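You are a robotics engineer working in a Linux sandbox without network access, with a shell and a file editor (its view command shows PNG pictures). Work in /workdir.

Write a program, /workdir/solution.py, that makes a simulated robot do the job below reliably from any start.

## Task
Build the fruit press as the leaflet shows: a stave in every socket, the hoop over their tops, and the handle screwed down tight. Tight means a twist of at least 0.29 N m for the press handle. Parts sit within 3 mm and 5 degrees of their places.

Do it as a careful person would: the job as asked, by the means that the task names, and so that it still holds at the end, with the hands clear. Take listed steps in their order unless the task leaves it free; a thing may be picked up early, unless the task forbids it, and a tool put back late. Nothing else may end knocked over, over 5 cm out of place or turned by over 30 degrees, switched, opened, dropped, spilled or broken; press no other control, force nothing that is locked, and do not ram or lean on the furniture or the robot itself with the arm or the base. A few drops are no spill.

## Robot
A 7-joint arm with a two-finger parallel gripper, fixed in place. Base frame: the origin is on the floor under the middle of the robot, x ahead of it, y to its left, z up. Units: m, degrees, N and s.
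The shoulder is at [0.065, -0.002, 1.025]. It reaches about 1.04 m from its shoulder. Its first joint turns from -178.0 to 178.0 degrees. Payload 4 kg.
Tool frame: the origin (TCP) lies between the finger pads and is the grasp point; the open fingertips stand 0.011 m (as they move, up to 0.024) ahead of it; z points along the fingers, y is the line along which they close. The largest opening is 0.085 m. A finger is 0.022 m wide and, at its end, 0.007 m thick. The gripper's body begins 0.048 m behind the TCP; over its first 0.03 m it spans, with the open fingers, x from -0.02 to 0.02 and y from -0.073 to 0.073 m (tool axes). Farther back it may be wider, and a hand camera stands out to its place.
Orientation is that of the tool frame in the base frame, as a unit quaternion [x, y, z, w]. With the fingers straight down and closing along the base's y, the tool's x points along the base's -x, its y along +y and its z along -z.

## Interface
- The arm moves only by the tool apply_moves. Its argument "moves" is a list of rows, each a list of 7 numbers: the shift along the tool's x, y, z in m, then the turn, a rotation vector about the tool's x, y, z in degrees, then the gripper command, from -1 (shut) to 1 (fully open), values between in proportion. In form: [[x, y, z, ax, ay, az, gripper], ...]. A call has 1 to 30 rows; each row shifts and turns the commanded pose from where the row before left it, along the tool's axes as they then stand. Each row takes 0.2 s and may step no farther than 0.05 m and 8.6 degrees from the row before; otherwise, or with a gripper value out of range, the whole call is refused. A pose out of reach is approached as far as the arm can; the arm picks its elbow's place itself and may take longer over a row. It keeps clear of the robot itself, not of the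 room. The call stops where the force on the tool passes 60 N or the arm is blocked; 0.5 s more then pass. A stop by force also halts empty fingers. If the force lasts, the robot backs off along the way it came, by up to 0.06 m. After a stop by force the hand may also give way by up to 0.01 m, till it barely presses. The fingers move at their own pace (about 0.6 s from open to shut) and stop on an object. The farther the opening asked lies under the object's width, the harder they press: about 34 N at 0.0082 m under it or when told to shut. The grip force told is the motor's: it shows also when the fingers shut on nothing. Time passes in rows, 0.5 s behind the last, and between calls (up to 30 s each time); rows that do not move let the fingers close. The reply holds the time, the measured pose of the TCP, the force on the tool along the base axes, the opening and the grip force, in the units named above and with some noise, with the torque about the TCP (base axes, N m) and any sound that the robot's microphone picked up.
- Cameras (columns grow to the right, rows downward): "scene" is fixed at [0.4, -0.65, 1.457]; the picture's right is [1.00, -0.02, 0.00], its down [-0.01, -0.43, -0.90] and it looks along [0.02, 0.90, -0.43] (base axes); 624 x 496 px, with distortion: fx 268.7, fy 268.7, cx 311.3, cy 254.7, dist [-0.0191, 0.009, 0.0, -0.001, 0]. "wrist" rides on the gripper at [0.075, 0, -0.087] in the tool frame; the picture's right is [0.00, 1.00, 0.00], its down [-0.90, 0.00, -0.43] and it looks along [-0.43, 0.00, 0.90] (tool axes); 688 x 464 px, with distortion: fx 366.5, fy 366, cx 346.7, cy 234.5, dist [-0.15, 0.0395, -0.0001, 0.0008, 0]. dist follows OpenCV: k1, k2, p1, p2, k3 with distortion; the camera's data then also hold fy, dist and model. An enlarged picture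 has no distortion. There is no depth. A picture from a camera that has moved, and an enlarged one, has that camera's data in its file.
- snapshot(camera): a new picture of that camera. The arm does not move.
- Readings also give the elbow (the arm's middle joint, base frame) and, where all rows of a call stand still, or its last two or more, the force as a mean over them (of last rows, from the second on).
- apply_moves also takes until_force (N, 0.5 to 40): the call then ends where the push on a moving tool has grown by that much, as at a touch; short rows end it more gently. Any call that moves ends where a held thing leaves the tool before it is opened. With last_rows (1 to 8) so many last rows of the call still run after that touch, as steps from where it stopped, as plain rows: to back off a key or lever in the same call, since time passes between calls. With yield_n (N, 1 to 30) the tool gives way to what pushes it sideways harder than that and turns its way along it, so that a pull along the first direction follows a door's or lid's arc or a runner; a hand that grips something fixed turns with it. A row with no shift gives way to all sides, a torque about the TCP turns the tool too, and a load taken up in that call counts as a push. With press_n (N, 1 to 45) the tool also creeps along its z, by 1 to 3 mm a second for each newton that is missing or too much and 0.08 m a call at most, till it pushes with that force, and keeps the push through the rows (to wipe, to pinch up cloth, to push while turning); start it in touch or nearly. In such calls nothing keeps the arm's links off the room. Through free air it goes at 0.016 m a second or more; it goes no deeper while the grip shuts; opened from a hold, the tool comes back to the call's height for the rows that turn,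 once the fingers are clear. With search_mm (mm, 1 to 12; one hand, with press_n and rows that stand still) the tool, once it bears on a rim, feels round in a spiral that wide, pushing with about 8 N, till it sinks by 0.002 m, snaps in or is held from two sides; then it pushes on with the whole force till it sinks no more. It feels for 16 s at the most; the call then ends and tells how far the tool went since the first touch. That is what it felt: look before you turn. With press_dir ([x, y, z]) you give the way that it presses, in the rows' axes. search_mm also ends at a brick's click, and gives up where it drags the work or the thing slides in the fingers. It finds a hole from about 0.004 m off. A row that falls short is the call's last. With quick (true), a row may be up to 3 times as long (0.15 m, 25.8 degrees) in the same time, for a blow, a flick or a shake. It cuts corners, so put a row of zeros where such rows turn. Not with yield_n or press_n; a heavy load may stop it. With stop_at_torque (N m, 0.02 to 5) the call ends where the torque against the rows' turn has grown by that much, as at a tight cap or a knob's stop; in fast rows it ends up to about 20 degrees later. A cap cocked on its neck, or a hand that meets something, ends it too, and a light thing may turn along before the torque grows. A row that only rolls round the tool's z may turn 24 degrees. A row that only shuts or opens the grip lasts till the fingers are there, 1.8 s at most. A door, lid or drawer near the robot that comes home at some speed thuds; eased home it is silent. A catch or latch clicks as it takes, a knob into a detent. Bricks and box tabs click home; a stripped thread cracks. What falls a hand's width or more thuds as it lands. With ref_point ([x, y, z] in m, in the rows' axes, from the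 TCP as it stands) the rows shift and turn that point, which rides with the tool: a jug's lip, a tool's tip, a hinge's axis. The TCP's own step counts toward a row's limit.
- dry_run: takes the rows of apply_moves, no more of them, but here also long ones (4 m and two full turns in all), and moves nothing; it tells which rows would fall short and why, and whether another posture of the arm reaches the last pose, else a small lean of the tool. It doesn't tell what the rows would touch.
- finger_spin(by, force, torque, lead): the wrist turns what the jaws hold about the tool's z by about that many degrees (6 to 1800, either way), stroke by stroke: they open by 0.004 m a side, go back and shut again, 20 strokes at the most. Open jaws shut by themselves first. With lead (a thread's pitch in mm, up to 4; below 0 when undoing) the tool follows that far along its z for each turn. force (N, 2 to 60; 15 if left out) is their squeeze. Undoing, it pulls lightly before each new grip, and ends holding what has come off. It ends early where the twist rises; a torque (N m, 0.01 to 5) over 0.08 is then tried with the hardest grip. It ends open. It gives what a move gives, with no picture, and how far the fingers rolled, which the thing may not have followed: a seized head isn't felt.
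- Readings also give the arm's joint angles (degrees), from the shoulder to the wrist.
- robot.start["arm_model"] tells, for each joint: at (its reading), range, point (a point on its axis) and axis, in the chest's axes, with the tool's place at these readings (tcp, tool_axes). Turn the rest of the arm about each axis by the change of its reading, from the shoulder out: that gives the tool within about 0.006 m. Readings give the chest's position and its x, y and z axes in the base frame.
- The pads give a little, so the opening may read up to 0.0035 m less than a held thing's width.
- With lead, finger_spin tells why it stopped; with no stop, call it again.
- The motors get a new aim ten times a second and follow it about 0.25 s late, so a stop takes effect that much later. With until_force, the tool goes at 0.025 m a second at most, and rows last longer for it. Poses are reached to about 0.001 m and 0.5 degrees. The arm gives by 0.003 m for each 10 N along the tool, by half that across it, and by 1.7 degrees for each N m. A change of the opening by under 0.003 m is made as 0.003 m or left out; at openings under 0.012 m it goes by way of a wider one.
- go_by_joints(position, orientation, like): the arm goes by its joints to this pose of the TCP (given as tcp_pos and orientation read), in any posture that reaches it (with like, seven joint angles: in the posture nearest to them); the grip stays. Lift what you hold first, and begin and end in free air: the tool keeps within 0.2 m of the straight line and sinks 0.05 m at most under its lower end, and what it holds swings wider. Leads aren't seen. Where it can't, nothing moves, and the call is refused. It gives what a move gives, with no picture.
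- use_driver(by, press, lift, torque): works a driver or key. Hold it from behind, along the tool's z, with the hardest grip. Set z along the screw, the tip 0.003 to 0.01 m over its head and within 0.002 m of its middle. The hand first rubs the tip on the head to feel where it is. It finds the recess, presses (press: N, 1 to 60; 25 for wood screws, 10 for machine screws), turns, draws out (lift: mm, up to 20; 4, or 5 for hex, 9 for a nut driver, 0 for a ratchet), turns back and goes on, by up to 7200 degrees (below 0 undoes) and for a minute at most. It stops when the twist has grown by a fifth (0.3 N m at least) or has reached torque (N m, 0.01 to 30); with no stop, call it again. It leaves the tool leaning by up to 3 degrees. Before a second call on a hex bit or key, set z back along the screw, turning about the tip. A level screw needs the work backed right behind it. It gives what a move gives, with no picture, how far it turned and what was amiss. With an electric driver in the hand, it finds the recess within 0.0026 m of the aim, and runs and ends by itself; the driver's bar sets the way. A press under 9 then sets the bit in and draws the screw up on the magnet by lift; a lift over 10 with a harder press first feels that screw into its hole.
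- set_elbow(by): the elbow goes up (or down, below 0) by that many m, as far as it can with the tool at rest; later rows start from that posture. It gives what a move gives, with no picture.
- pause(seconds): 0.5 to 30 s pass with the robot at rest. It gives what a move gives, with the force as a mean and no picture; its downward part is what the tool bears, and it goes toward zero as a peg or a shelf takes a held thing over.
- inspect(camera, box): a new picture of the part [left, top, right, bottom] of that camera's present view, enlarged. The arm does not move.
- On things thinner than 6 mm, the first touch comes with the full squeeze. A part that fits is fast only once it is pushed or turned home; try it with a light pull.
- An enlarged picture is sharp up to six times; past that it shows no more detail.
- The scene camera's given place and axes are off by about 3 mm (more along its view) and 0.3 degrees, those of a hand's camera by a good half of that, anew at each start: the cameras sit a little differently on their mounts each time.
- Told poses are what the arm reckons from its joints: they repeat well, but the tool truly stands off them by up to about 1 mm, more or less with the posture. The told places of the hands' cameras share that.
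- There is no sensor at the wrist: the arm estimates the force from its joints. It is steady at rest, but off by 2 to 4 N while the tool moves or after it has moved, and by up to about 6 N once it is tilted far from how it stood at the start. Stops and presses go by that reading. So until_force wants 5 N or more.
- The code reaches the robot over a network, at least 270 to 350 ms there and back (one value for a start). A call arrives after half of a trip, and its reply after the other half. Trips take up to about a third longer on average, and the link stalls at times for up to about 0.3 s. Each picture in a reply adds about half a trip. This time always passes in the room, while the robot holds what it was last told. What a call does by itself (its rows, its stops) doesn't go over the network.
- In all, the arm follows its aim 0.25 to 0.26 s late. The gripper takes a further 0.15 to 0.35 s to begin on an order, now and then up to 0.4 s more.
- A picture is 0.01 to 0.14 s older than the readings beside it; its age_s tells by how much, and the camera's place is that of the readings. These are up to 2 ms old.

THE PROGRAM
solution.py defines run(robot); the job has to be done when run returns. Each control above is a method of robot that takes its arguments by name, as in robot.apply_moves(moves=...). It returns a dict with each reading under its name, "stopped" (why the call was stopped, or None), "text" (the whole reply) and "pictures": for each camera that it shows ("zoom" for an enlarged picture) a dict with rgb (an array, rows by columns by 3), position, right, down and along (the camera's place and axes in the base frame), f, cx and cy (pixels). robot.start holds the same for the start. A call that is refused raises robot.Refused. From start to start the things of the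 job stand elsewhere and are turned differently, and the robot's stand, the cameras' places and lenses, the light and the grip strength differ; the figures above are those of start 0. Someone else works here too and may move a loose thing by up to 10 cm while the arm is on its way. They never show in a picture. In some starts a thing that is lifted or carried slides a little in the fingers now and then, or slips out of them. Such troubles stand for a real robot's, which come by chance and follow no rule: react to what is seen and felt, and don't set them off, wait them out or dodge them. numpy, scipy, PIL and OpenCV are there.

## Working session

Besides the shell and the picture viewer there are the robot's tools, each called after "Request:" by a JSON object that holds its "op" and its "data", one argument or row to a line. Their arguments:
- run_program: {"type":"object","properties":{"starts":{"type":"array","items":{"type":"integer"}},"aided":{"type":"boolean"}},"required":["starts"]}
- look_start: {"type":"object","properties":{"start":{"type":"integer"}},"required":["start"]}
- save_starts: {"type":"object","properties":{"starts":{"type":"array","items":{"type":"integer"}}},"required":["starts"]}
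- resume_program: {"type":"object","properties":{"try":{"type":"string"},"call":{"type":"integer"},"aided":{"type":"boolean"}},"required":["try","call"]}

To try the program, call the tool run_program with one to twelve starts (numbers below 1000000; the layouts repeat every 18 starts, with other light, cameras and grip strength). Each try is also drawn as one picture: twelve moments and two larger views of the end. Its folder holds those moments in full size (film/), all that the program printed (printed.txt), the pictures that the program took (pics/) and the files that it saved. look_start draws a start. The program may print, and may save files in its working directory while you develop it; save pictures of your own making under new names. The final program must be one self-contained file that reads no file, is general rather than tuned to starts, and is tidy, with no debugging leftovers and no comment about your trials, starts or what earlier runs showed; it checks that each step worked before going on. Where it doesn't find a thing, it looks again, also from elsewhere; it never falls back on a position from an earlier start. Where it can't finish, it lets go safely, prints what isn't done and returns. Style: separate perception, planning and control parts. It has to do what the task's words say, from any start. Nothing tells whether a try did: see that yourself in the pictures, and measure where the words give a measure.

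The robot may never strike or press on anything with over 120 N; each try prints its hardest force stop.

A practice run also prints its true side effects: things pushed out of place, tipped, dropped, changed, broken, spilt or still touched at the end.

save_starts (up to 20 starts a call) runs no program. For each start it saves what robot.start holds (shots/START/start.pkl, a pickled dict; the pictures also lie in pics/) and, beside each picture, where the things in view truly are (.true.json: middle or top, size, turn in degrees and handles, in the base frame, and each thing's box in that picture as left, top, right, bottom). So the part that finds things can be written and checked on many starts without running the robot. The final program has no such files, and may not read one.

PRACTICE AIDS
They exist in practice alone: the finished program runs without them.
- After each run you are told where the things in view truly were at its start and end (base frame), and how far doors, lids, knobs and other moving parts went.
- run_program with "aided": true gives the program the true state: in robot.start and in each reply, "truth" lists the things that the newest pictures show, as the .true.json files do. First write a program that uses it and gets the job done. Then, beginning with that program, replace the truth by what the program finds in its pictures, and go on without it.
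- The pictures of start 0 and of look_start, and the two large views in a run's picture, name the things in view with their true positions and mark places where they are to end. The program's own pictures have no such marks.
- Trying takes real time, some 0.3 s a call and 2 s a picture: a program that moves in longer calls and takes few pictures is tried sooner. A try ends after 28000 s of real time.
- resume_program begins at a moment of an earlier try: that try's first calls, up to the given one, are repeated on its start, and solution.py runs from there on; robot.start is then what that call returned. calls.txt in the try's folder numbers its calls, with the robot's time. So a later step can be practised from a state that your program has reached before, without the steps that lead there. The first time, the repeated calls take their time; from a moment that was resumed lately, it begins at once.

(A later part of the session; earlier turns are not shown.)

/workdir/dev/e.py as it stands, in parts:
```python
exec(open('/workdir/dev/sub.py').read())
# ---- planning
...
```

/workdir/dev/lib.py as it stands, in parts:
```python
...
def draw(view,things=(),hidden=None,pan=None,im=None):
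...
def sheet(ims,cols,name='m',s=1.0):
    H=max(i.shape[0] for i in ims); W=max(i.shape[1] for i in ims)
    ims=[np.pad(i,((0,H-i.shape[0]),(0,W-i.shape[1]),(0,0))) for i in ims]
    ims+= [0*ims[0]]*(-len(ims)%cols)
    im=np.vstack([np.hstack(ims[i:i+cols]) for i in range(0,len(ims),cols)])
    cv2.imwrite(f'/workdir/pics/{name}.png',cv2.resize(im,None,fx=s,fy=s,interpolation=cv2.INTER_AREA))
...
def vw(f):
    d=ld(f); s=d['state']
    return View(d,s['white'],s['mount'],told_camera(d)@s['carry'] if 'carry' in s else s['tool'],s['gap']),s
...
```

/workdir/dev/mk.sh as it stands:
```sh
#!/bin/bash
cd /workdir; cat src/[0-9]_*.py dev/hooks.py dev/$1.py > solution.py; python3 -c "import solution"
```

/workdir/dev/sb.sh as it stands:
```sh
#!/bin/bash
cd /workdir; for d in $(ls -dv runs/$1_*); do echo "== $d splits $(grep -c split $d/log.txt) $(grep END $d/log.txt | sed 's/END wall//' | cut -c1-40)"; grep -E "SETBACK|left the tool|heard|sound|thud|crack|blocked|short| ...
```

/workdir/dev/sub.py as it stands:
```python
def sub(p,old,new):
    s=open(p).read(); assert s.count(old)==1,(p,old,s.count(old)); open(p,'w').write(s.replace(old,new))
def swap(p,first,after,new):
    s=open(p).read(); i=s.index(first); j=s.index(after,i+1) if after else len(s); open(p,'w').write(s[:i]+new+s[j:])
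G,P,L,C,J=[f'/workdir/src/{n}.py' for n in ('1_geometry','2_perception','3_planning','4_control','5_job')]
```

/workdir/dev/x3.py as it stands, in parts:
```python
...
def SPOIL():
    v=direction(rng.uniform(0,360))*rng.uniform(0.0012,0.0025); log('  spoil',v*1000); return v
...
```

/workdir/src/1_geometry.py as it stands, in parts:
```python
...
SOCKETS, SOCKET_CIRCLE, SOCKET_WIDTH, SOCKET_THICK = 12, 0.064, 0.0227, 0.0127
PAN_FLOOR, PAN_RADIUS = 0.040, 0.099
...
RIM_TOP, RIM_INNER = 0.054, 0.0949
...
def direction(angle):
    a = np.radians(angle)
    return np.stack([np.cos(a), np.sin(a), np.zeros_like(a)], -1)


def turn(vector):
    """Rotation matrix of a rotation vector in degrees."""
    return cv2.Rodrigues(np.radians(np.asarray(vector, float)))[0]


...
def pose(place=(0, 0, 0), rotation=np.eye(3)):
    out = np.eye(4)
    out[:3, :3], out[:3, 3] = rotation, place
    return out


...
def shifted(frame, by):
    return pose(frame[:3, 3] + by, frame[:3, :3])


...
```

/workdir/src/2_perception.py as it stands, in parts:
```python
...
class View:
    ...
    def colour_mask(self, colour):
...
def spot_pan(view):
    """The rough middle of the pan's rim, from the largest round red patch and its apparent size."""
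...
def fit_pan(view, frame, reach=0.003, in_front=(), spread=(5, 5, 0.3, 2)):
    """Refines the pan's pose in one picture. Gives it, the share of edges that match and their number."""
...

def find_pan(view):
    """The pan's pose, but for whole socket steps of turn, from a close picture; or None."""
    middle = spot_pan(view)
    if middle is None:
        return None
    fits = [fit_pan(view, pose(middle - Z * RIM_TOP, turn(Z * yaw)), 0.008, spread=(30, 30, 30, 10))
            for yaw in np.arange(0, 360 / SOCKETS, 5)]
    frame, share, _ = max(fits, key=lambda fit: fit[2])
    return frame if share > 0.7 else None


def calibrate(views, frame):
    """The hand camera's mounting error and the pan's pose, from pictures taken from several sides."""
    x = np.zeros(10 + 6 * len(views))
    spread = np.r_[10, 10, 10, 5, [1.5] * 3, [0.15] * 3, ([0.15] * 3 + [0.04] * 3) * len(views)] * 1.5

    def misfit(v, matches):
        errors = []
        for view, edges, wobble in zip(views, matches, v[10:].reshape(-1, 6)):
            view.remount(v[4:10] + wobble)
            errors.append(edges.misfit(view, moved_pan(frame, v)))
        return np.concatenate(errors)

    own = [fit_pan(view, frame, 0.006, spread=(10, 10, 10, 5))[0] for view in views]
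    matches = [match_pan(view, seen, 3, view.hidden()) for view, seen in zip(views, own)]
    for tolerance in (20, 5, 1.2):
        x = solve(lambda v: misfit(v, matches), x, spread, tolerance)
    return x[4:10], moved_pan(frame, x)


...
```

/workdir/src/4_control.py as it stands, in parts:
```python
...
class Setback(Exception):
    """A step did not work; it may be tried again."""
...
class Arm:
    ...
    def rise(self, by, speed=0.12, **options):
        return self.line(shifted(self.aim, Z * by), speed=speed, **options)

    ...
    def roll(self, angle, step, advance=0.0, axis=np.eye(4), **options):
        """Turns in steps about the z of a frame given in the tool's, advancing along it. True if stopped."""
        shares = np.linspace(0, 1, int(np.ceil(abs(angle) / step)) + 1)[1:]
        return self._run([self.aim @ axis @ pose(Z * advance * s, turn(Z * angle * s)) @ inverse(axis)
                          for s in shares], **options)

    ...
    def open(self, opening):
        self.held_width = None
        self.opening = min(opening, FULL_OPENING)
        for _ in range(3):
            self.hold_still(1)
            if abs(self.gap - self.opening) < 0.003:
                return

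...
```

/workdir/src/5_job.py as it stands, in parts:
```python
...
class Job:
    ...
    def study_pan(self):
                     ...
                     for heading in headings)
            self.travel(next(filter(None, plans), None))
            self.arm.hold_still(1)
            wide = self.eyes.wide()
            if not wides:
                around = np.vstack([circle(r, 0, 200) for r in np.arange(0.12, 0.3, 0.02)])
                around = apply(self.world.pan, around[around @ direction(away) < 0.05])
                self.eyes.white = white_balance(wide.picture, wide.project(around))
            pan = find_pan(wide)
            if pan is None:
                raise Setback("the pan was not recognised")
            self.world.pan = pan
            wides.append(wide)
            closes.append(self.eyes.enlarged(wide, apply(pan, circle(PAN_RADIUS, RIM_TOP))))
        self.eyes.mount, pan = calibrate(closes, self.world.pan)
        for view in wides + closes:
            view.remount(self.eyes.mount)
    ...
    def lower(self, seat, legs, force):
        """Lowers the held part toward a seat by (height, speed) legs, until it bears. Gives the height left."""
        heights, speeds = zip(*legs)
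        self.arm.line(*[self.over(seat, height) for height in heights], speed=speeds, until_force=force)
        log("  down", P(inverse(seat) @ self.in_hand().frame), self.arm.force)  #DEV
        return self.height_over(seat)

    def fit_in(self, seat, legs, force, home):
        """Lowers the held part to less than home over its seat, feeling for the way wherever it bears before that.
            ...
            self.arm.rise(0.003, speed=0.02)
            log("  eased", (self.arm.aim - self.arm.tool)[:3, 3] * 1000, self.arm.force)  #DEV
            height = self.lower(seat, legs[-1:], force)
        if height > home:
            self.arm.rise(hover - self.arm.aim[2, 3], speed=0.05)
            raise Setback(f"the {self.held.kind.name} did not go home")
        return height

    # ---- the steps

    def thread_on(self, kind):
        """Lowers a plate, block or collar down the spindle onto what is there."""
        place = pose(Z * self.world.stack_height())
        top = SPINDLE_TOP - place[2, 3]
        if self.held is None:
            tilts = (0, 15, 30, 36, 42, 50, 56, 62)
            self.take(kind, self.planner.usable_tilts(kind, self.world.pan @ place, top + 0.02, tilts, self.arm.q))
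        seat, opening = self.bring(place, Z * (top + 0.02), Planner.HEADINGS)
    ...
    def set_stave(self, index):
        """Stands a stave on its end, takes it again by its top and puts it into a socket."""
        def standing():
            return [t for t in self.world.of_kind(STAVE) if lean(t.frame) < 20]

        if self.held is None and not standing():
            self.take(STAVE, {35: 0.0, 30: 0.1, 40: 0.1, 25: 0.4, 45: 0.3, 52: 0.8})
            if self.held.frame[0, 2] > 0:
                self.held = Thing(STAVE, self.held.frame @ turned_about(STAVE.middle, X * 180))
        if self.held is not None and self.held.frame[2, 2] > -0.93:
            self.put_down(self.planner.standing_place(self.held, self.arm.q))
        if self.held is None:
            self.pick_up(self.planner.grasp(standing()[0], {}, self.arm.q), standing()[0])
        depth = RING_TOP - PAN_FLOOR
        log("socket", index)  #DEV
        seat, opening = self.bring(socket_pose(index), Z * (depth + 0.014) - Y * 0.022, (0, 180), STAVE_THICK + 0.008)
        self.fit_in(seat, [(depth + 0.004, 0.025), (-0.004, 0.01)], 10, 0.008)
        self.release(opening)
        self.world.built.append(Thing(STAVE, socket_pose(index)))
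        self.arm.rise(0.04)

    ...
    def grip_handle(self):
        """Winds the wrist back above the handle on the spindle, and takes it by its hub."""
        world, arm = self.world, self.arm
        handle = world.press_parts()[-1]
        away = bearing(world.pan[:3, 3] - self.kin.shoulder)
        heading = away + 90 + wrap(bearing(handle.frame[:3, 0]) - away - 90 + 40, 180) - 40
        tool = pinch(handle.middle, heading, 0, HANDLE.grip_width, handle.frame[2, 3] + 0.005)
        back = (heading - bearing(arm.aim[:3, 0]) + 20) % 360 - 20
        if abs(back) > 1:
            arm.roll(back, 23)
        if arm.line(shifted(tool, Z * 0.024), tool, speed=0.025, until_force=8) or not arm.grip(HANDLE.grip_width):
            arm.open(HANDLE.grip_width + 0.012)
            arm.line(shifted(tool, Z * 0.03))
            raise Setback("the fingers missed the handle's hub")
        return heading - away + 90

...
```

```bash
cd /workdir; dev/sb.sh 020; grep -v "  seen\|  wood" runs/020_start8/log.txt | cut -c1-330 | head -130
```

```text
== runs/020_start0 splits 0 [43 52s]  17:54:34 cpu 2.676037162
5 [8 10s] study_pan the pan was not recognised
== runs/020_start2 splits 6 [251 696s]  18:14:05 cpu 24.835925189
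1 [141 405s] set_stave the stave did not go home
1 [150 426s]   rivals [np.float64(0.9128205128205128)] 0.014902913462081141
1 [152 432s] set_stave the stave does not lie as it did
1 [188 572s] set_stave the stave did not go home
1 [227 664s]    ! apply_moves out of reach, approached as far as the arm can: row 7 (row 7: joint 6, 7 at its end (1 is at the shoulder); short by 0.001
2 [228 666s]    ! apply_moves out of reach, approached as far as the arm can: row 1 (row 1: joint 6, 7 at its end (1 is at the shoulder); short by 0.001
1 [231 670s] screw_handle the fingers missed the handle's hub
1 [232 671s]    ! apply_moves out of reach, approached as far as the arm can: row 1 (row 1: joint 6, 7 at its end (1 is at the shoulder); short by 0.001
2 [233 672s]    ! apply_moves out of reach, approached as far as the arm can: row 1 (row 1: joint 6, 7 at its end (1 is at the shoulder); short by 0.002
1 [236 676s] screw_handle the fingers missed the handle's hub
1 [237 678s]    ! apply_moves out of reach, approached as far as the arm can: row 1 (row 1: joint 6, 7 at its end (1 is at the shoulder); short by 0.001
2 [238 679s]    ! apply_moves out of reach, approached as far as the arm can: row 1 (row 1: joint 6, 7 at its end (1 is at the shoulder); short by 0.002
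1 [241 683s] screw_handle the fingers missed the handle's hub
1 [242 684s]    ! apply_moves out of reach, approached as far as the arm can: row 1 (row 1: joint 6, 7 at its end (1 is at the shoulder); short by 0.001
1 [243 685s]    ! apply_moves out of reach, approached as far as the arm can: row 1 (row 1: joint 6, 7 at its end (1 is at the shoulder); short by 0.002
1 [246 690s]    ! apply_moves out of reach, approached as far as the arm can: row 1 (row 1: joint 6, 7 at its end (1 is at the shoulder); short by 0.003
1 [246 690s] screw_handle the fingers missed the handle's hub
1 [247 691s]    ! apply_moves out of reach, approached as far as the arm can: row 1 (row 1: joint 6, 7 at its end (1 is at the shoulder); short by 0.001
2 [248 692s]    ! apply_moves out of reach, approached as far as the arm can: row 1 (row 1: joint 6, 7 at its end (1 is at the shoulder); short by 0.003
1 [251 696s] screw_handle the fingers missed the handle's hub
== runs/020_start3 splits 2 [236 551s]  18:07:26 cpu 25.698347947
1 [34 67s]   rivals [] 0.04
1 [36 71s] thread_on the plate does not lie as it did
1 [168 409s]    ! apply_moves stopped in row 2: the held thing left the tool; the commanded pose is now the measured one
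1 [168 409s] thread_on the part slipped out of the fingers
1 [177 427s]    ! go_by_joints stopped: the held thing left the tool; the commanded pose is now the measured one
1 [177 427s] thread_on the part slipped out of the fingers
1 [212 520s]    ! apply_moves out of reach, approached as far as the arm can: row 6 (row 6: joint 6, 7 at its end (1 is at the shoulder); short by 0.001
2 [213 521s]    ! apply_moves out of reach, approached as far as the arm can: row 1 (row 1: joint 6, 7 at its end (1 is at the shoulder); short by 0.001
1 [216 525s] screw_handle the fingers missed the handle's hub
1 [217 526s]    ! apply_moves out of reach, approached as far as the arm can: row 1 (row 1: joint 6, 7 at its end (1 is at the shoulder); short by 0.001
2 [218 527s]    ! apply_moves out of reach, approached as far as the arm can: row 1 (row 1: joint 6, 7 at its end (1 is at the shoulder); short by 0.002
1 [221 532s] screw_handle the fingers missed the handle's hub
1 [222 533s]    ! apply_moves out of reach, approached as far as the arm can: row 1 (row 1: joint 6, 7 at its end (1 is at the shoulder); short by 0.001
2 [223 534s]    ! apply_moves out of reach, approached as far as the arm can: row 1 (row 1: joint 6, 7 at its end (1 is at the shoulder); short by 0.002
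1 [226 538s] screw_handle the fingers missed the handle's hub
1 [227 539s]    ! apply_moves out of reach, approached as far as the arm can: row 1 (row 1: joint 6, 7 at its end (1 is at the shoulder); short by 0.001
2 [228 540s]    ! apply_moves out of reach, approached as far as the arm can: row 1 (row 1: joint 6, 7 at its end (1 is at the shoulder); short by 0.002
1 [231 544s] screw_handle the fingers missed the handle's hub
1 [232 546s]    ! apply_moves out of reach, approached as far as the arm can: row 1 (row 1: joint 6, 7 at its end (1 is at the shoulder); short by 0.001
2 [233 547s]    ! apply_moves out of reach, approached as far as the arm can: row 1 (row 1: joint 6, 7 at its end (1 is at the shoulder); short by 0.003
1 [236 551s] screw_handle the fingers missed the handle's hub
== runs/020_start8 splits 0 [225 495s]  18:05:32 cpu 22.531170846
1 [8 12s] study_pan the pan was not recognised
1 [175 404s] thread_on the collar did not go home
1 [201 464s]    ! apply_moves out of reach, approached as far as the arm can: row 6 (row 6: joint 6, 7 at its end (1 is at the shoulder); short by 0.001
2 [202 465s]    ! apply_moves out of reach, approached as far as the arm can: row 1 (row 1: joint 6, 7 at its end (1 is at the shoulder); short by 0.001
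1 [205 469s] screw_handle the fingers missed the handle's hub
3 [206 470s]    ! apply_moves out of reach, approached as far as the arm can: row 1 (row 1: joint 6, 7 at its end (1 is at the shoulder); short by 0.001
1 [210 476s] screw_handle the fingers missed the handle's hub
2 [211 477s]    ! apply_moves out of reach, approached as far as the arm can: row 1 (row 1: joint 6, 7 at its end (1 is at the shoulder); short by 0.001
1 [215 483s]    ! apply_moves out of reach, approached as far as the arm can: row 1 (row 1: joint 6, 7 at its end (1 is at the shoulder); short by 0.002
1 [215 483s] screw_handle the fingers missed the handle's hub
1 [216 484s]    ! apply_moves out of reach, approached as far as the arm can: row 1 (row 1: joint 6, 7 at its end (1 is at the shoulder); short by 0.001
2 [217 485s]    ! apply_moves out of reach, approached as far as the arm can: row 1 (row 1: joint 6, 7 at its end (1 is at the shoulder); short by 0.002
1 [220 489s] screw_handle the fingers missed the handle's hub
1 [221 490s]    ! apply_moves out of reach, approached as far as the arm can: row 1 (row 1: joint 6, 7 at its end (1 is at the shoulder); short by 0.001
2 [222 491s]    ! apply_moves out of reach, approached as far as the arm can: row 1 (row 1: joint 6, 7 at its end (1 is at the shoulder); short by 0.002
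1 [225 495s] screw_handle the fingers missed the handle's hub
== runs/020_start9 splits 1 [242 606s]  18:10:01 cpu 29.181344711
1 [72 164s]   rivals [] 0.018361911780165094
1 [74 168s] thread_on the block does not lie as it did
1 [80 183s]    ! go_by_joints heard: thud | stopped: the held thing left the tool; the commanded pose is now the measured one
1 [80 183s] thread_on the part slipped out of the fingers
2 [147 408s] set_stave the stave did not go home
1 [218 574s]    ! apply_moves out of reach, approached as far as the arm can: row 6 (row 6: joint 6, 7 at its end (1 is at the shoulder); short by 0.001
2 [219 575s]    ! apply_moves out of reach, approached as far as the arm can: row 1 (row 1: joint 6, 7 at its end (1 is at the shoulder); short by 0.001
1 [222 580s] screw_handle the fingers missed the handle's hub
2 [223 581s]    ! apply_moves out of reach, approached as far as the arm can: row 1 (row 1: joint 6, 7 at its end (1 is at the shoulder); short by 0.001
1 [227 587s]    ! apply_moves out of reach, approached as far as the arm can: row 1 (row 1: joint 6, 7 at its end (1 is at the shoulder); short by 0.002
1 [227 587s] screw_handle the fingers missed the handle's hub
1 [228 588s]    ! apply_moves out of reach, approached as far as the arm can: row 1 (row 1: joint 6, 7 at its end (1 is at the shoulder); short by 0.001
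2 [229 589s]    ! apply_moves out of reach, approached as far as the arm can: row 1 (row 1: joint 6, 7 at its end (1 is at the shoulder); short by 0.002
1 [232 593s] screw_handle the fingers missed the handle's hub
1 [233 594s]    ! apply_moves out of reach, approached as far as the arm can: row 1 (row 1: joint 6, 7 at its end (1 is at the shoulder); short by 0.001
1 [234 595s]    ! apply_moves out of reach, approached as far as the arm can: row 1 (row 1: joint 6, 7 at its end (1 is at the shoulder); short by 0.002
1 [237 600s]    ! apply_moves out of reach, approached as far as the arm can: row 1 (row 1: joint 6, 7 at its end (1 is at the shoulder); short by 0.003
1 [237 600s] screw_handle the fingers missed the handle's hub
1 [238 600s]    ! apply_moves out of reach, approached as far as the arm can: row 1 (row 1: joint 6, 7 at its end (1 is at the shoulder); short by 0.001
2 [239 602s]    ! apply_moves out of reach, approached as far as the arm can: row 1 (row 1: joint 6, 7 at its end (1 is at the shoulder); short by 0.003
1 [242 606s] screw_handle the fingers missed the handle's hub
== runs/020_start12 splits 0 [40 48s]  17:54:32 cpu 2.634367431
5 [8 10s] study_pan the pan was not recognised
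[0 0s] wall 17:53:59
[8 12s] SETBACK study_pan the pan was not recognised
[8 12s] MARK setback8
[30 44s] mount [2.06 0.11 2.74 0.07 0.09 0.06] pan [665.3 165.8 740.4] yaw 45.5 lean 0.0 leaflet [814.7 313.7 740.4] yaw 42.0 lean 0.0 white [1.   1.01 0.99]
[30 44s]   view [665.4 165.8 740.5] yaw 45.5 lean 0.0
[30 44s]   view [665.1 165.8 739.8] yaw 45.5 lean 0.0
[30 44s]   view [665.4 166.2 740.6] yaw 45.5 lean 0.0
[30 44s]   view [665.4 165.7 740.6] yaw 45.5 lean 0.0
[30 44s]   view [665.4 166.  740.5] yaw 45.5 lean 0.0
[30 44s] MARK 00
[40 65s] loose [('plate', [0.874, 0.072]), ('block', [0.746, -0.136]), ('block', [0.789, -0.05]), ('block', [0.857, -0.121]), ('stave', [0.282, 0.381]), ('stave', [0.329, 0.316]), ('stave', [0.477, 0.475]), ('stave', [0.489, 0.414]), ('stave', [0.39, 0.307]), ('stave', [0.416, 0.272]), ('stave', [0.504, 0.2]), ('stave', [0.419, 
[40 65s] MARK 00
[40 65s] take plate [874.  72. 755.] tilt 56 q [-11.  68.   0.  61. -78.  44. 113.] cost 2.1
[48 83s] bring plate q [-10.  48.   0.  65. -56.  83. 114.] cost 0.3
[49 83s]   hold [-0.13 -0.11  0.01] [0.15 0.19 0.21] 0.85
[49 83s]   pan [0. 0. 0.] 0.0 0.0 0
[52 88s]   pan [0.51 0.36 0.  ] -0.04 0.99 322
[54 92s] bring plate q [-10.  48.   0.  66. -56.  82. 114.] cost 0.2
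[55 92s]   hold [-0.06  0.02 -0.08] [0.03 0.07 0.05] 0.87
[55 92s]   pan [0. 0. 0.] 0.0 0.0 0
[55 92s]   spoil [-0.62  1.04  0.  ]
[59 116s]   down [ 0.3 -0.3 -0.2] yaw -0.2 lean 0.4 [1.4 2.7 3.7]
[61 119s]   clear [ 0.26 -0.49 -0.59]
[61 119s] MARK 01
[61 119s] take block [ 746. -136.  758.] tilt 56 q [-33.  61.   0.  73. -71.  59. 125.] cost 1.6
[69 135s] bring block q [ -9.  50.   0.  62. -55.  86. 114.] cost 0.3
[70 135s]   hold [-0.26 -0.29  0.51] [-0.02  0.06 -0.06] 0.97
[70 135s]   pan [-0.06 -0.18  0.  ] -0.07 0.94 68
[70 135s]   spoil [-0.52 -1.84  0.  ]
[73 153s]   down [ 1.3  0.8 -0.5] yaw 0.1 lean 0.3 [2.6 4.8 5. ]
[75 156s]   clear [ 0.32 -0.1   0.  ]
[75 156s] MARK 02
[75 156s] take block [788. -51. 758.] tilt 36 q [-19.  64.   0.  49. -39.  65.  95.] cost 1.1
[83 172s] bring block q [ -2.  44.   0.  60. -37.  78.  97.] cost 0.5
[84 172s]   hold [ 1.17 -0.12 -0.09] [ 0.1  -0.17  0.07] 0.98
[84 172s]   pan [-0.26  0.08 -0.  ] 0.02 0.97 109
[84 172s]   spoil [1.67 0.01 0.  ]
[85 176s]    ! apply_moves stopped in row 11: touch
[85 176s]   down [  0.1   0.1 100.4] yaw 0.1 lean 0.1 [0.2 0.6 0.6]
[86 187s]    ! apply_moves the tool went since the first touch: [-0.0019, -0.0002, -0.0798]
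[86 187s]   felt [ 0.4  1.6 20.8] yaw 0.1 lean 0.4 [-1.63  0.01 20.8 ] [1.3  1.19 2.92]
[87 188s]   eased [-0.12 -0.28  0.9 ] [3.  1.5 0.5]
[88 192s]   down [0.1 0.6 0.2] yaw -0.2 lean 0.2 [1.  1.  5.4]
[90 195s]   clear [0.24 1.11 0.04]
[90 195s] MARK 03
[90 195s] take block [ 856. -121.  758.] tilt 30 q [-14.  62.   0.  51. -21.  43.  42.] cost 1.1
[98 214s] bring block q [  1.  43.   0.  58. -31.  78.  92.] cost 0.4
[99 214s]   hold [-0.57 -0.04 -0.11] [-0.14 -0.28 -0.08] 0.9
[99 214s]   pan [ 0.08  0.36 -0.  ] -0.03 1.0 156
[99 214s]   spoil [ 1.45 -1.24  0.  ]
[100 217s]    ! apply_moves stopped in row 11: touch
[100 217s]   down [-1.   0.2 64.3] yaw -0.0 lean 0.1 [1.9 0.1 0.6]
[101 226s]    ! apply_moves the tool went since the first touch: [-0.0016, 0.0025, -0.0648] | stopped in row 2: it sank and bears again, or is held from two sides; the commanded pose is now the measured one
[101 226s]   felt [ 2.7  0.7 -0. ] yaw 0.0 lean 0.4 [-1.36  2.43 -0.05] [1.28 0.54 3.36]
[102 227s]   eased [-0.17  0.18  0.3 ] [ 1.5  1.1 -1.2]
[103 228s]   down [-0.  -0.  -0.1] yaw 0.1 lean 0.1 [1.2 0.8 3.4]
[105 231s]   clear [-0.46 -0.03 -0.32]
[105 231s] MARK 04
[105 231s] take stave [553. 324. 746.] tilt 40 q [ 29.  40.   0. 123.  21. -23.  -9.] cost 1.2
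[116 269s] put [736.   19.4 740.4] yaw -45.0 lean 0.0 q [-18.  49.   0.  91. -78.  44. -55.] cost 2.7
[117 269s]   hold [-0.68  0.02  0.44] [ 0.23  0.56 -0.32] 0.97
[118 272s]   down [-0.  -0.3 -0.5] yaw 0.1 lean 0.1 [2.3 1.7 1.8]
[120 275s] take stave [736.  19. 803.] tilt 0 q [  2.  59.   0.  32.  -0.  89. -47.] cost 0.8
[127 289s] socket 10
[129 294s] bring stave q [  14.   63.    0.   19.   -0.   94. -103.] cost 2.0
[130 294s]   hold [-0.43  0.11 -0.28] [0.23 0.15 0.02] 0.98
[130 294s]   pan [ 0.06 -0.38 -0.  ] 0.01 0.96 252
[130 294s]   spoil [-1.08 -1.36  0.  ]
[131 299s]   down [-0.9  0.3  0.1] yaw 0.0 lean 0.2 [1.1 1.2 6.8]
[133 302s] MARK 05
[133 302s] take stave [504. 200. 746.] tilt 35 q [  8.  35.   0. 132.  57. -26. -19.] cost 1.6
[142 328s] put [496.  169.4 740.4] yaw -135.0 lean 0.0 q [ 57.  46.   0. 109.  64.  63.  28.] cost 2.3
[143 328s]   hold [-0.01 -0.02  0.58] [ 0.24  0.3  -0.34] 0.97
[144 332s]   down [ 0.2 -0.1 -0.8] yaw 0.0 lean 0.2 [1.9 1.  0.9]
[146 334s] take stave [496. 169. 803.] tilt 0 q [21. 28.  0. 93. -0. 59. 24.] cost 0.5
[153 348s] socket 11
[155 354s] bring stave q [ 17.  63.   0.  20.   0.  94. 103.] cost 2.6
[156 354s]   hold [ 1.11 -0.07 -0.35] [ 0.35  0.14 -0.01] 1.0
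[156 354s]   pan [-0.36  0.14 -0.  ] 0.06 0.88 200
[156 354s]   spoil [-1.41 -1.24  0.  ]
[157 360s]   down [-1.2  0.8 -0. ] yaw -0.1 lean 0.3 [2.1 0.6 6.8]
[159 363s] MARK 06
[159 363s] take collar [675. -41. 746.] tilt 0 q [ -4.  54.   0.  65.  -0.  61. 109.] cost 0.5
[168 382s] bring collar q [ 15.  48.   0.  43.  -0.  89. 114.] cost 1.8
[169 382s]   hold [ 0.45 -0.11  0.58] [ 0.01 -0.83  0.  ] 0.98
[169 382s]   pan [-0.26  0.21 -0.  ] 0.01 0.99 225
[169 382s]   spoil [ 0.3  -1.87  0.  ]
[170 385s]    ! apply_moves stopped in row 10: touch
[170 385s]   down [-0.3 -0.7 28. ] yaw -0.2 lean 0.1 [2.  1.  0.2]
[171 390s]    ! apply_moves the tool went since the first touch: [0.0006, 0.0017, -0.0107] | stopped in row 2: it sank and bears again, or is held from two sides; the commanded pose is now the measured one
[171 390s]   felt [ 1.2 -0.1 17.2] yaw -0.1 lean 0.3 [ 0.87  0.8  17.24] [0.93 0.76 6.12]
[172 392s]   eased [ 0.01 -0.13  0.2 ] [ 1.4  0.  -0.2]
[173 394s]    ! apply_moves stopped in row 5: touch
[173 394s]   down [ 0.3 -0.1 17.2] yaw -0.1 lean 0.4 [1.9 0.1 1. ]
[174 401s]    ! apply_moves the tool went since the first touch: [-0.0011, -0.0003, -0.0012] | stopped in row 2: it sank and bears again, or is held from two sides; the commanded pose is now the measured one
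[174 401s]   felt [-0.2  0.5 16. ] yaw 0.7 lean 2.1 [-0.49  0.25 16.05] [ 1.35 -0.04  7.76]
[175 404s] SETBACK thread_on the collar did not go home
[175 404s] MARK setback175
[176 405s] bring collar q [ 15.  49.   0.  42.  -1.  90. 115.] cost 1.4
[177 405s]   hold [-0.65 -0.08 -0.45] [ 0.01 10.64 -0.  ] 0.93
[177 405s]   pan [-0.42  0.34 -0.  ] 0.0 0.99 222
[177 405s]   spoil [-1.08  0.7   0.  ]
[178 408s]    ! apply_moves stopped in row 11: touch
[178 408s]   down [ 0.2  0.2 27.6] yaw 0.1 lean 0.2 [1.  2.2 2.3]
[179 414s]    ! apply_moves the tool went since the first touch: [0.0009, -0.0021, -0.0286] | stopped in row 2: it sank and bears again, or is held from two sides; the commanded pose is now the measured one
[179 414s]   felt [-0.2 -2.  -1.2] yaw 0.2 lean 0.2 [ 1.27 -1.57 -1.2 ] [1.4  1.08 5.87]
[180 416s]   eased [-0.02  0.41 -0.16] [ 1.6 -1.7 -0.8]
[181 417s]   down [-0.  -0.1 -1.2] yaw 0.2 lean 0.2 [ 0.7 -1.1  3.1]
[183 420s]   clear [ 0.16  0.12 -0.25]
[183 420s] MARK 07
[183 420s] take handle [525.  59. 752.] tilt 0 q [  7.  37.   0. 100.  -0.  44. 133.] cost 0.6
[192 438s] bring handle q [15. 48.  0. 42. -0. 90. 90.] cost 0.9
[193 438s]   hold [ 1.17 -0.11 -1.3 ] [ 0.06 -0.02  0.1 ] 0.83
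[193 438s]   pan [-0.61  0.32 -0.  ] 0.01 1.0 220
[193 438s]   spoil [-1.47 -1.03  0.  ]
[194 443s]    ! apply_moves stopped in row 11: touch
[194 443s]   down [ 0.3  0.  17.3] yaw -0.1 lean 0.2 [ 0.2  0.7 -1.4]
[195 446s]    ! apply_moves the tool went since the first touch: [0.0017, 0.0015, -0.0099] | stopped in row 2: it sank and bears again, or is held from two sides; the commanded pose is now the measured one
[195 446s]   felt [ 1.1 -2.1  7.4] yaw -0.1 lean 0.3 [1.75 1.58 7.42] [-0.3   0.03  4.01]
[196 448s]   eased [0.01 0.01 3.  ] [ 1.8  0.2 -5.8]
[197 450s]    ! apply_moves stopped in row 7: touch
[197 450s]   down [-0.1 -0.1  7.6] yaw -0.1 lean 0.4 [1.8 0.3 0.1]
[198 457s]   started [ 0.2 -0.4  6.7] yaw -179.8 lean 0.1 [1.9 0.3 0.4]
[200 459s] MARK 08
[201 464s]    ! apply_moves out of reach, approached as far as the arm can: row 6 (row 6: joint 6, 7 at its end (1 is at the shoulder); short by 0.001 m and 23.0 degrees)
[202 465s]    ! apply_moves out of reach, approached as far as the arm can: row 1 (row 1: joint 6, 7 at its end (1 is at the shoulder); short by 0.001 m and 7.0 degrees)
[205 469s]    ! apply_moves out of reach, approached as far as the arm can: row 1 (row 1: joint 6, 7 at its end (1 is at the shoulder); short by 0.001 m and 7.0 degrees)
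[205 469s] SETBACK screw_handle the fingers missed the handle's hub
[205 469s] MARK setback205
[206 470s]    ! apply_moves out of reach, approached as far as the arm can: row 1 (row 1: joint 6, 7 at its end (1 is at the shoulder); short by 0.001 m and 22.0 degrees)
```

```bash
cd /workdir && for s in 2 9 3; do echo == $s; grep "mount" runs/020_start$s/log.txt | cut -c1-120; sed -n '/socket/,/take collar/p' runs/020_start$s/log.txt | grep -v "  seen\|  wood\|MARK\|split" | sed 's/; the commanded pose is now the measured one//; s/apply_moves //; s/the tool went since the first touch/went/' | cut -c1-200; done
```

```text
== 2
[21 36s] mount [ 0.42 -0.44 -3.6  -0.02  0.1   0.07] pan [591.6  14.6 740.1] yaw 2.4 lean 0.0 leaflet [749.   49.6 740.1
[123 311s] socket 11
[126 318s] bring stave q [-0. 47.  0. 54. -0. 79. 78.] cost 1.7
[127 318s]   hold [ 1.84 -0.09 -0.2 ] [ 0.12  0.05 -0.01] 0.97
[127 318s]   pan [ 0.01  0.6  -0.  ] 0.01 0.94 246
[127 318s]   spoil [ 1.63 -1.43  0.  ]
[128 322s]    ! stopped in row 12: touch
[128 322s]   down [-0.4  0.6 18. ] yaw 0.0 lean 0.1 [ 1.  -0.4  0.5]
[129 339s]    ! went: [-0.0002, 0.0002, -0.0023]
[129 339s]   felt [-0.9  1.4 15.7] yaw -1.0 lean 0.5 [ 1.61  0.58 15.72] [ 0.54 -0.28  6.67]
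[130 340s]   eased [0.09 0.1  3.  ] [1.2 0.6 1.4]
[131 342s]    ! stopped in row 5: touch
[131 342s]   down [ 0.6 -0.4 15.4] yaw -0.0 lean 0.3 [-0.2  0.2 -0.6]
[132 360s]    ! went: [-0.0014, 0.0011, -0.0025]
[132 360s]   felt [ 1.1 -2.1 12.8] yaw 0.1 lean 0.6 [-2.26 -0.6  12.81] [-0.04 -0.19  6.87]
[133 361s]   eased [ 0.39 -0.5   2.9 ] [ 1.4 -1.9  3.7]
[134 362s]    ! stopped in row 5: touch
[134 362s]   down [-1.7 -1.4 12.7] yaw 0.3 lean 0.1 [ 1.7 -1.4 -0.7]
[135 380s]    ! went: [-0.0016, 0.0013, -0.002]
[135 380s]   felt [-1.7 -3.  10.7] yaw -0.3 lean 0.7 [-2.52  2.29 10.71] [ 0.93 -0.31  6.81]
[136 381s]   eased [ 0.29 -0.2   3.  ] [ 2.3 -2.8  2.4]
[137 383s]    ! stopped in row 5: touch
[137 383s]   down [-1.1 -0.2 10.8] yaw -0.5 lean 0.5 [ 1.7 -1.7  0.2]
[138 400s]    ! went: [-0.0022, 0.0011, -0.0018]
[138 400s]   felt [-2.2 -1.1  9. ] yaw -0.8 lean 1.3 [-0.55  2.35  9.04] [ 2.2  -0.79  6.74]
[139 401s]   eased [ 0.49 -0.3   2.7 ] [ 5.6 -2.5  1.3]
[140 403s]    ! stopped in row 6: touch
[140 403s]   down [-0.6  0.4  8.9] yaw -0.9 lean 1.2 [ 2.1 -1.7 -0.7]
[141 405s] SETBACK set_stave the stave did not go home
[141 405s] socket 11
[142 406s] bring stave q [-1. 47.  0. 54.  0. 79. 78.] cost 1.1
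[143 406s]   hold [-3.46  0.17 -4.3 ] [-0.14 -3.23  0.03] 0.93
[143 406s]   pan [-0.28  0.25 -0.  ] 0.01 0.96 250
[143 406s]   spoil [0.69 1.88 0.  ]
[144 413s]   down [ 1.3 -0.1 -4.4] yaw -0.0 lean 0.4 [ 0.9 -1.3  1.2]
[146 416s] take stave [594. 276. 746.] tilt 40 q [ 43.  43.   0. 113. -78. -27.  39.] cost 1.3
[150 426s]   rivals [np.float64(0.9128205128205128)] 0.014902913462081141
[152 432s] SETBACK set_stave the stave does not lie as it did
[152 432s] take stave [580. 277. 746.] tilt 40 q [ 44.  42.   0. 115. -77. -28.  36.] cost 0.9
[160 459s] put [418.2  87.2 740.1] yaw 30.0 lean 0.0 q [ 54.  40.   0. 118.  53.  61.  23.] cost 1.8
[161 459s]   hold [-0.61 -0.    1.52] [ 0.08  0.25 -0.09] 0.96
[162 462s]   down [-0.2 -0.1  0.2] yaw -0.1 lean 0.3 [1.2 1.9 2.9]
[164 465s] take stave [418.  87. 803.] tilt 0 q [ 14.  17.   0. 111.  -0.  52.  16.] cost 0.5
[171 478s] socket 0
[173 485s] bring stave q [  4.  47.   0.  54.   0.  79. 104.] cost 1.7
[174 485s]   hold [ 1.63 -0.18  0.15] [ 0.04  0.23 -0.03] 0.98
[174 485s]   pan [-0.15  0.05 -0.  ] 0.0 0.91 205
[174 485s]   spoil [ 1.29 -2.08  0.  ]
[175 489s]    ! stopped in row 13: touch
[175 489s]   down [-0.6 -0.8 17.7] yaw -0.2 lean 0.1 [ 0.7 -0.7  0.9]
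[176 506s]    ! went: [0.0, 0.0003, -0.0024]
[176 506s]   felt [-0.2 -1.6 15.5] yaw -0.4 lean 0.5 [ 1.62  0.25 15.45] [ 0.62 -0.29  6.87]
[177 507s]   eased [-0.4  -0.29  3.  ] [ 0.9 -0.7  3.5]
[178 509s]    ! stopped in row 6: touch
[178 509s]   down [ 1.6  0.9 15.5] yaw 0.1 lean 0.2 [ 0.5 -0.3  0.2]
[179 527s]    ! went: [-0.0002, 0.0003, -0.0025]
[179 527s]   felt [ 0.5  0.4 12.8] yaw 0.1 lean 0.6 [-0.56  0.33 12.85] [0.65 0.1  6.86]
[180 528s]   eased [-0.1  -0.59  3.1 ] [ 1.3 -0.9  3.6]
[181 530s]    ! stopped in row 5: touch
[181 530s]   down [ 1.6  0.6 12.5] yaw -0.3 lean 0.4 [ 0.8 -0.8 -0.4]
[182 547s]    ! went: [-0.0015, -0.0017, -0.0018]
[182 547s]   felt [ 0.8  2.  10.7] yaw -0.8 lean 0.6 [-2.12  0.22 10.65] [0.94 0.15 6.86]
[183 548s]   eased [ 1.2  -1.09  2.9 ] [ 3.1 -0.3  3.2]
[184 550s]    ! stopped in row 5: touch
[184 550s]   down [ 1.6  0.3 10.5] yaw -0.9 lean 0.2 [ 1.5  0.3 -0.4]
[185 567s]    ! went: [-0.0001, 0.0008, -0.0021]
[185 567s]   felt [ 2.6 -0.3  8.4] yaw -2.2 lean 0.3 [-0.5   2.58  8.35] [0.71 0.16 7.  ]
[186 568s]   eased [0.4  0.11 3.  ] [ 0.7 -0.3  3.6]
[187 570s]    ! stopped in row 5: touch
[187 570s]   down [-0.4  0.2  8.4] yaw -1.2 lean 0.2 [-0.1  0.6  0.2]
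[188 572s] SETBACK set_stave the stave did not go home
[188 572s] socket 0
[189 573s] bring stave q [  4.  47.   0.  54.   0.  79. 104.] cost 1.0
[190 573s]   hold [-3.22 -0.07 -4.85] [ 0.08 -0.67 -0.01] 0.96
[190 573s]   pan [-0.24  0.28 -0.  ] -0.01 0.91 210
[190 573s]   spoil [-1.74  0.29  0.  ]
[191 580s]   down [-0.6 -1.1 -3.9] yaw 0.0 lean 0.3 [ 2.2 -1.3  0.9]
[193 583s] take collar [ 467. -286.  746.] tilt 0 q [-35.  41.   0.  94.  -0.  45. 110.] cost 0.5
== 9
[21 33s] mount [ 1.67 -0.39  0.65 -0.05 -0.04  0.01] pan [498.2 331.5 741.5] yaw 37.8 lean 0.0 leaflet [632.1 462.7 741.
[132 318s] socket 11
[134 324s] bring stave q [35. 50.  0. 48.  0. 83. 78.] cost 1.6
[135 324s]   hold [0.19 0.47 0.01] [-0.07 -0.12  0.07] 0.99
[135 324s]   pan [-0.08  0.22 -0.  ] 0.05 0.95 248
[135 324s]   spoil [-0.42 -2.4   0.  ]
[136 328s]    ! stopped in row 13: touch
[136 328s]   down [-0.7  0.5 18.2] yaw -0.1 lean 0.1 [0.9 1.9 3. ]
[137 345s]    ! went: [0.0001, 0.0008, -0.0031]
[137 345s]   felt [-0.7  2.2 15. ] yaw -0.5 lean 0.7 [ 1.78  1.55 15.03] [-0.03  0.5   8.82]
[138 346s]   eased [ 0.31 -0.    3.  ] [ 0.9 -0.9  4.7]
[139 348s]    ! stopped in row 6: touch
[139 348s]   down [-0.6 -0.9 15. ] yaw 0.0 lean 0.7 [ 1.3 -1.   1.2]
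[140 366s]    ! went: [0.0003, -0.0023, -0.0021]
[140 366s]   felt [ 2.  -1.5 12.8] yaw -0.1 lean 0.7 [-0.58 -2.42 12.83] [0.29 0.79 9.11]
[141 367s]   eased [1.71 0.5  3.  ] [0.9 1.7 4. ]
[142 369s]    ! stopped in row 5: touch
[142 369s]   down [ 0.2 -1.6 13. ] yaw -0.1 lean 0.6 [2.  0.5 1.8]
[143 386s]    ! went: [0.0002, -0.0027, -0.0019]
[143 386s]   felt [ 1.9 -1.8 10.8] yaw -0.1 lean 0.9 [-0.93 -2.41 10.83] [1.26 0.92 8.6 ]
[144 387s]   eased [0.21 0.4  3.  ] [3.2 1.1 5.2]
[145 389s]    ! stopped in row 5: touch
[145 389s]   down [ 0.9 -0.1 10.9] yaw -0.1 lean 0.7 [3.5 2.  1.9]
[146 407s]    ! went: [-0.0003, 0.0, -0.0016]
[146 407s]   felt [-0.7 -3.5  9.5] yaw 0.9 lean 0.5 [-3.46 -0.72  9.52] [0.85 1.07 9.17]
[147 408s] SETBACK set_stave the stave did not go home
[147 408s] socket 11
[148 410s] bring stave q [35. 50.  0. 48. -0. 83. 78.] cost 1.1
[149 410s]   hold [-3.19  0.02 -5.49] [-0.05  0.72  0.01] 0.97
[149 410s]   pan [-0.1   0.51 -0.  ] 0.06 0.94 246
[149 410s]   spoil [0.09 1.33 0.  ]
[150 416s]   down [ 0.6 -0.1 -3. ] yaw 0.1 lean 0.1 [-0.2  0.4  5.7]
[152 419s] take stave [398. 533. 747.] tilt 45 q [ 63.  43.   0. 119. -19. -28.   8.] cost 1.9
[163 451s] put [662.7 252.2 741.5] yaw -30.0 lean 0.0 q [  5.  44.   0.  98. -79.  36. -58.] cost 1.9
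[164 451s]   hold [-1.67  0.78  0.48] [-0.01  0.49 -0.11] 0.93
[165 455s]   down [-0.3  0.2 -0.7] yaw 0.2 lean 0.4 [0.2 1.  0. ]
[167 458s] take stave [663. 252. 804.] tilt 0 q [ 23.  54.   0.  43.  -0.  83. -53.] cost 0.8
[174 472s] socket 0
[176 476s] bring stave q [ 39.  50.   0.  48.  -0.  82. -76.] cost 1.2
[177 476s]   hold [5.44 0.12 5.61] [ 0.11 -1.79  0.02] 0.77
[177 476s]   pan [ 0.99 -0.35 -0.  ] -0.01 0.9 220
[177 476s]   spoil [0.73 1.33 0.  ]
[178 481s]    ! stopped in row 10: touch
[178 481s]   down [ 0.8  1.5 23.5] yaw 0.1 lean 0.4 [1.6 0.4 1.7]
[179 482s] SETBACK set_stave the stave did not go home
[179 482s] socket 0
[180 484s] bring stave q [ 41.  49.   0.  48.   2.  82. -78.] cost 0.3
[181 484s]   hold [-0.44  0.23  1.  ] [-0.14 -0.05  0.06] 0.86
[181 484s]   pan [ 0.76 -0.39 -0.  ] -0.01 0.9 222
[181 484s]   spoil [-1.43 -1.    0.  ]
[182 489s]    ! stopped in row 18: touch
[182 489s]   down [0.7 1.2 4.4] yaw 0.0 lean 0.2 [0.  0.5 2.5]
[184 492s] take collar [719. 103. 747.] tilt 0 q [  9.  62.   0.  47.  -0.  71. -84.] cost 0.4
== 3
[21 31s] mount [ 0.73  1.38 -0.39 -0.09  0.03  0.01] pan [643.4  10.6 739.7] yaw 1.8 lean 0.0 leaflet [821.9  36.1 739.7
[121 292s] socket 11
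[123 298s] bring stave q [-1. 52.  0. 44. -0. 81. 78.] cost 1.7
[124 298s]   hold [ 0.77  0.12 -0.42] [0.21 0.08 0.02] 1.0
[124 298s]   pan [ 0.24 -0.43 -0.  ] 0.02 0.93 242
[124 298s]   spoil [0.64 2.25 0.  ]
[125 302s]    ! stopped in row 12: touch
[125 302s]   down [ 0.1  0.6 16.4] yaw -0.1 lean 0.2 [-0.7 -0.5 -1. ]
[126 306s]    ! went: [0.0005, 0.0003, -0.0161] | stopped in row 2: it sank and bears again, or is held from two sides
[126 306s]   felt [0.5 0.3 0.2] yaw -0.1 lean 0.4 [ 0.15 -0.58  0.22] [-0.93 -0.49  4.45]
[127 307s]   eased [ 0.11  0.22 -0.3 ] [ 0.1 -1.3 -0.9]
[128 308s]   down [0.4 0.1 0.2] yaw -0.1 lean 0.4 [-0.1 -0.4  4.9]
[130 312s] take stave [640. 244. 746.] tilt 40 q [ 37.  44.   0. 108. -82. -26.  46.] cost 1.2
[141 343s] put [471.5 119.2 739.7] yaw 15.0 lean 0.0 q [47. 48.  0. 94. 42. 75. 32.] cost 1.7
[142 343s]   hold [-0.91  0.24  0.69] [-0.11  0.29  0.07] 0.97
[143 346s]   down [-0.3 -0.3 -0.4] yaw -0.1 lean 0.2 [ 0.5 -2.6  1.7]
[145 350s] take stave [472. 119. 802.] tilt 0 q [ 16.  24.   0. 101.  -0.  56.  -1.] cost 0.5
[152 362s] socket 0
[154 368s] bring stave q [  3.  52.   0.  44.   0.  81. -76.] cost 1.8
[155 368s]   hold [-0.08  0.14  0.79] [0.29 0.25 0.03] 0.96
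[155 368s]   pan [ 0.09 -0.26  0.  ] -0.02 0.95 227
[155 368s]   spoil [0.43 2.03 0.  ]
[156 371s]    ! stopped in row 11: touch
[156 371s]   down [ 0.8  0.4 15.6] yaw 0.2 lean 0.1 [ 2.4 -1.9 -1.1]
[157 390s]    ! went: [-0.0002, 0.0008, -0.0004]
[157 390s]   felt [ 1.  -0.3 -1.1] yaw -1.2 lean 0.6 [ 0.02 -1.01 -1.08] [ 0.09 -1.05  6.76]
[158 391s]   eased [0.01 0.12 3.  ] [ 1.5 -2.8  4.7]
[159 392s]   down [-0.   0.4 -1.3] yaw 1.0 lean 0.3 [-2.  -1.8 12.8]
[161 395s] take collar [ 436. -317.  746.] tilt 0 q [-40.  40.   0.  95.  -0.  44. -80.] cost 0.7
```

```bash
cd /workdir && ls runs/020_start0 | head -20; cat > dev/t.py <<'EOF'
exec(open('/workdir/dev/lib.py').read())
ims=[]
for s in (0,12,8):
    v,st=vw(f'/workdir/runs/020_start{s}/0008.pkl')
    m=spot_pan(v); f=fit_pan(v,st['pan'],0.008,spread=(10,10,10,5)); print(m,st['pan'][:3,3],f[0][:3,3]*1000,f[1:])
    ims.append(draw(v,pan=f[0],hidden=v.colour_mask('red')))
sheet(ims,3,s=0.7)
EOF
python3 dev/t.py
```

```text
0001.pkl
0004.pkl
0005.pkl
0008.pkl
0009.pkl
0012.pkl
0013.pkl
0017.pkl
0018.pkl
0021.pkl
0022.pkl
0026.pkl
0027.pkl
0030.pkl
0031.pkl
0034.pkl
0035.pkl
0038.pkl
0039.pkl
0043.pkl
[0.6  0.34 0.78] [0.6  0.34 0.74] [602.97 339.66 741.6 ] (0.9252873563218391, 322)
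[0.52 0.45 0.78] [0.51 0.45 0.74] [514.29 451.31 741.38] (0.9339080459770115, 325)
[0.67 0.17 0.78] [0.67 0.16 0.74] [667.54 167.   742.32] (0.9281609195402298, 323)
```

View /workdir/pics/m.png

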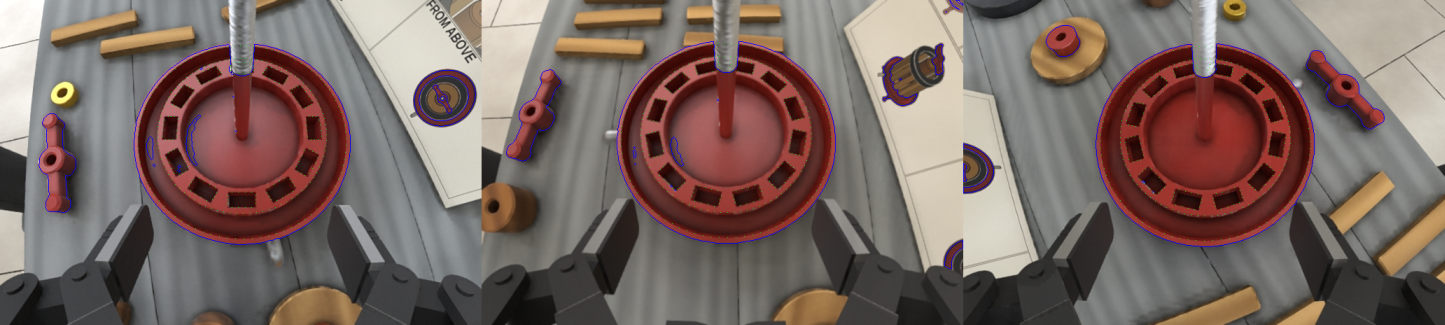

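```bash
cd /workdir && cat > dev/ed.py <<'EOF'
exec(open('/workdir/dev/sub.py').read())
swap(P,'def find_pan(view):','def calibrate(','''def find_pan(view, known=None):
    """The pan's pose, but for whole socket steps of turn, from a close picture; or None."""
    if known is not None:
        frame, share, _ = fit_pan(view, known, 0.008, spread=(10, 10, 10, 5))
        if share > 0.7:
            return frame
    middle = spot_pan(view)
    if middle is None:
        return None
    fits = [fit_pan(view, pose(middle - Z * depth, turn(Z * yaw)), 0.008, spread=(30, 30, 30, 10))
            for yaw in np.arange(0, 360 / SOCKETS, 5) for depth in (RIM_TOP, PAN_FLOOR)]
    frame, share, _ = max(fits, key=lambda fit: fit[2])
    return frame if share > 0.7 else None


''')
sub(J,"pan = find_pan(wide)","pan = find_pan(wide, self.world.pan if wides else None)")
sub(J,"arm.roll(back, 23)","arm.roll(-back, 23)")
sub(J,'''    # ---- the steps
''','''    def peck_in(self, seat, mouth):
        """Lowers the held stave into a socket of that depth; where it bears on the mouth, tries again beside it."""
        seat = shifted(seat, SPOIL())  #DEV
        for aside in [0 * X, *(direction(angle) * 0.0018 for angle in (90, 270, 0, 180))]:
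            target = seat @ pose(aside)
            height = self.lower(target, [(mouth + 0.004, 0.025), (-0.004, 0.01)], 10)
            if height < 0.008:
                return
            self.arm.rise(0.006, speed=0.03)
            if height > mouth + 0.003:
                break
        self.arm.rise(0.008)
        raise Setback("the stave did not go into its socket")

    # ---- the steps
''')
sub(J,"self.fit_in(seat, [(depth + 0.004, 0.025), (-0.004, 0.01)], 10, 0.008)","self.peck_in(seat, depth)")
EOF
python3 dev/ed.py; dev/mk.sh x1
```

```text
(no output)
```

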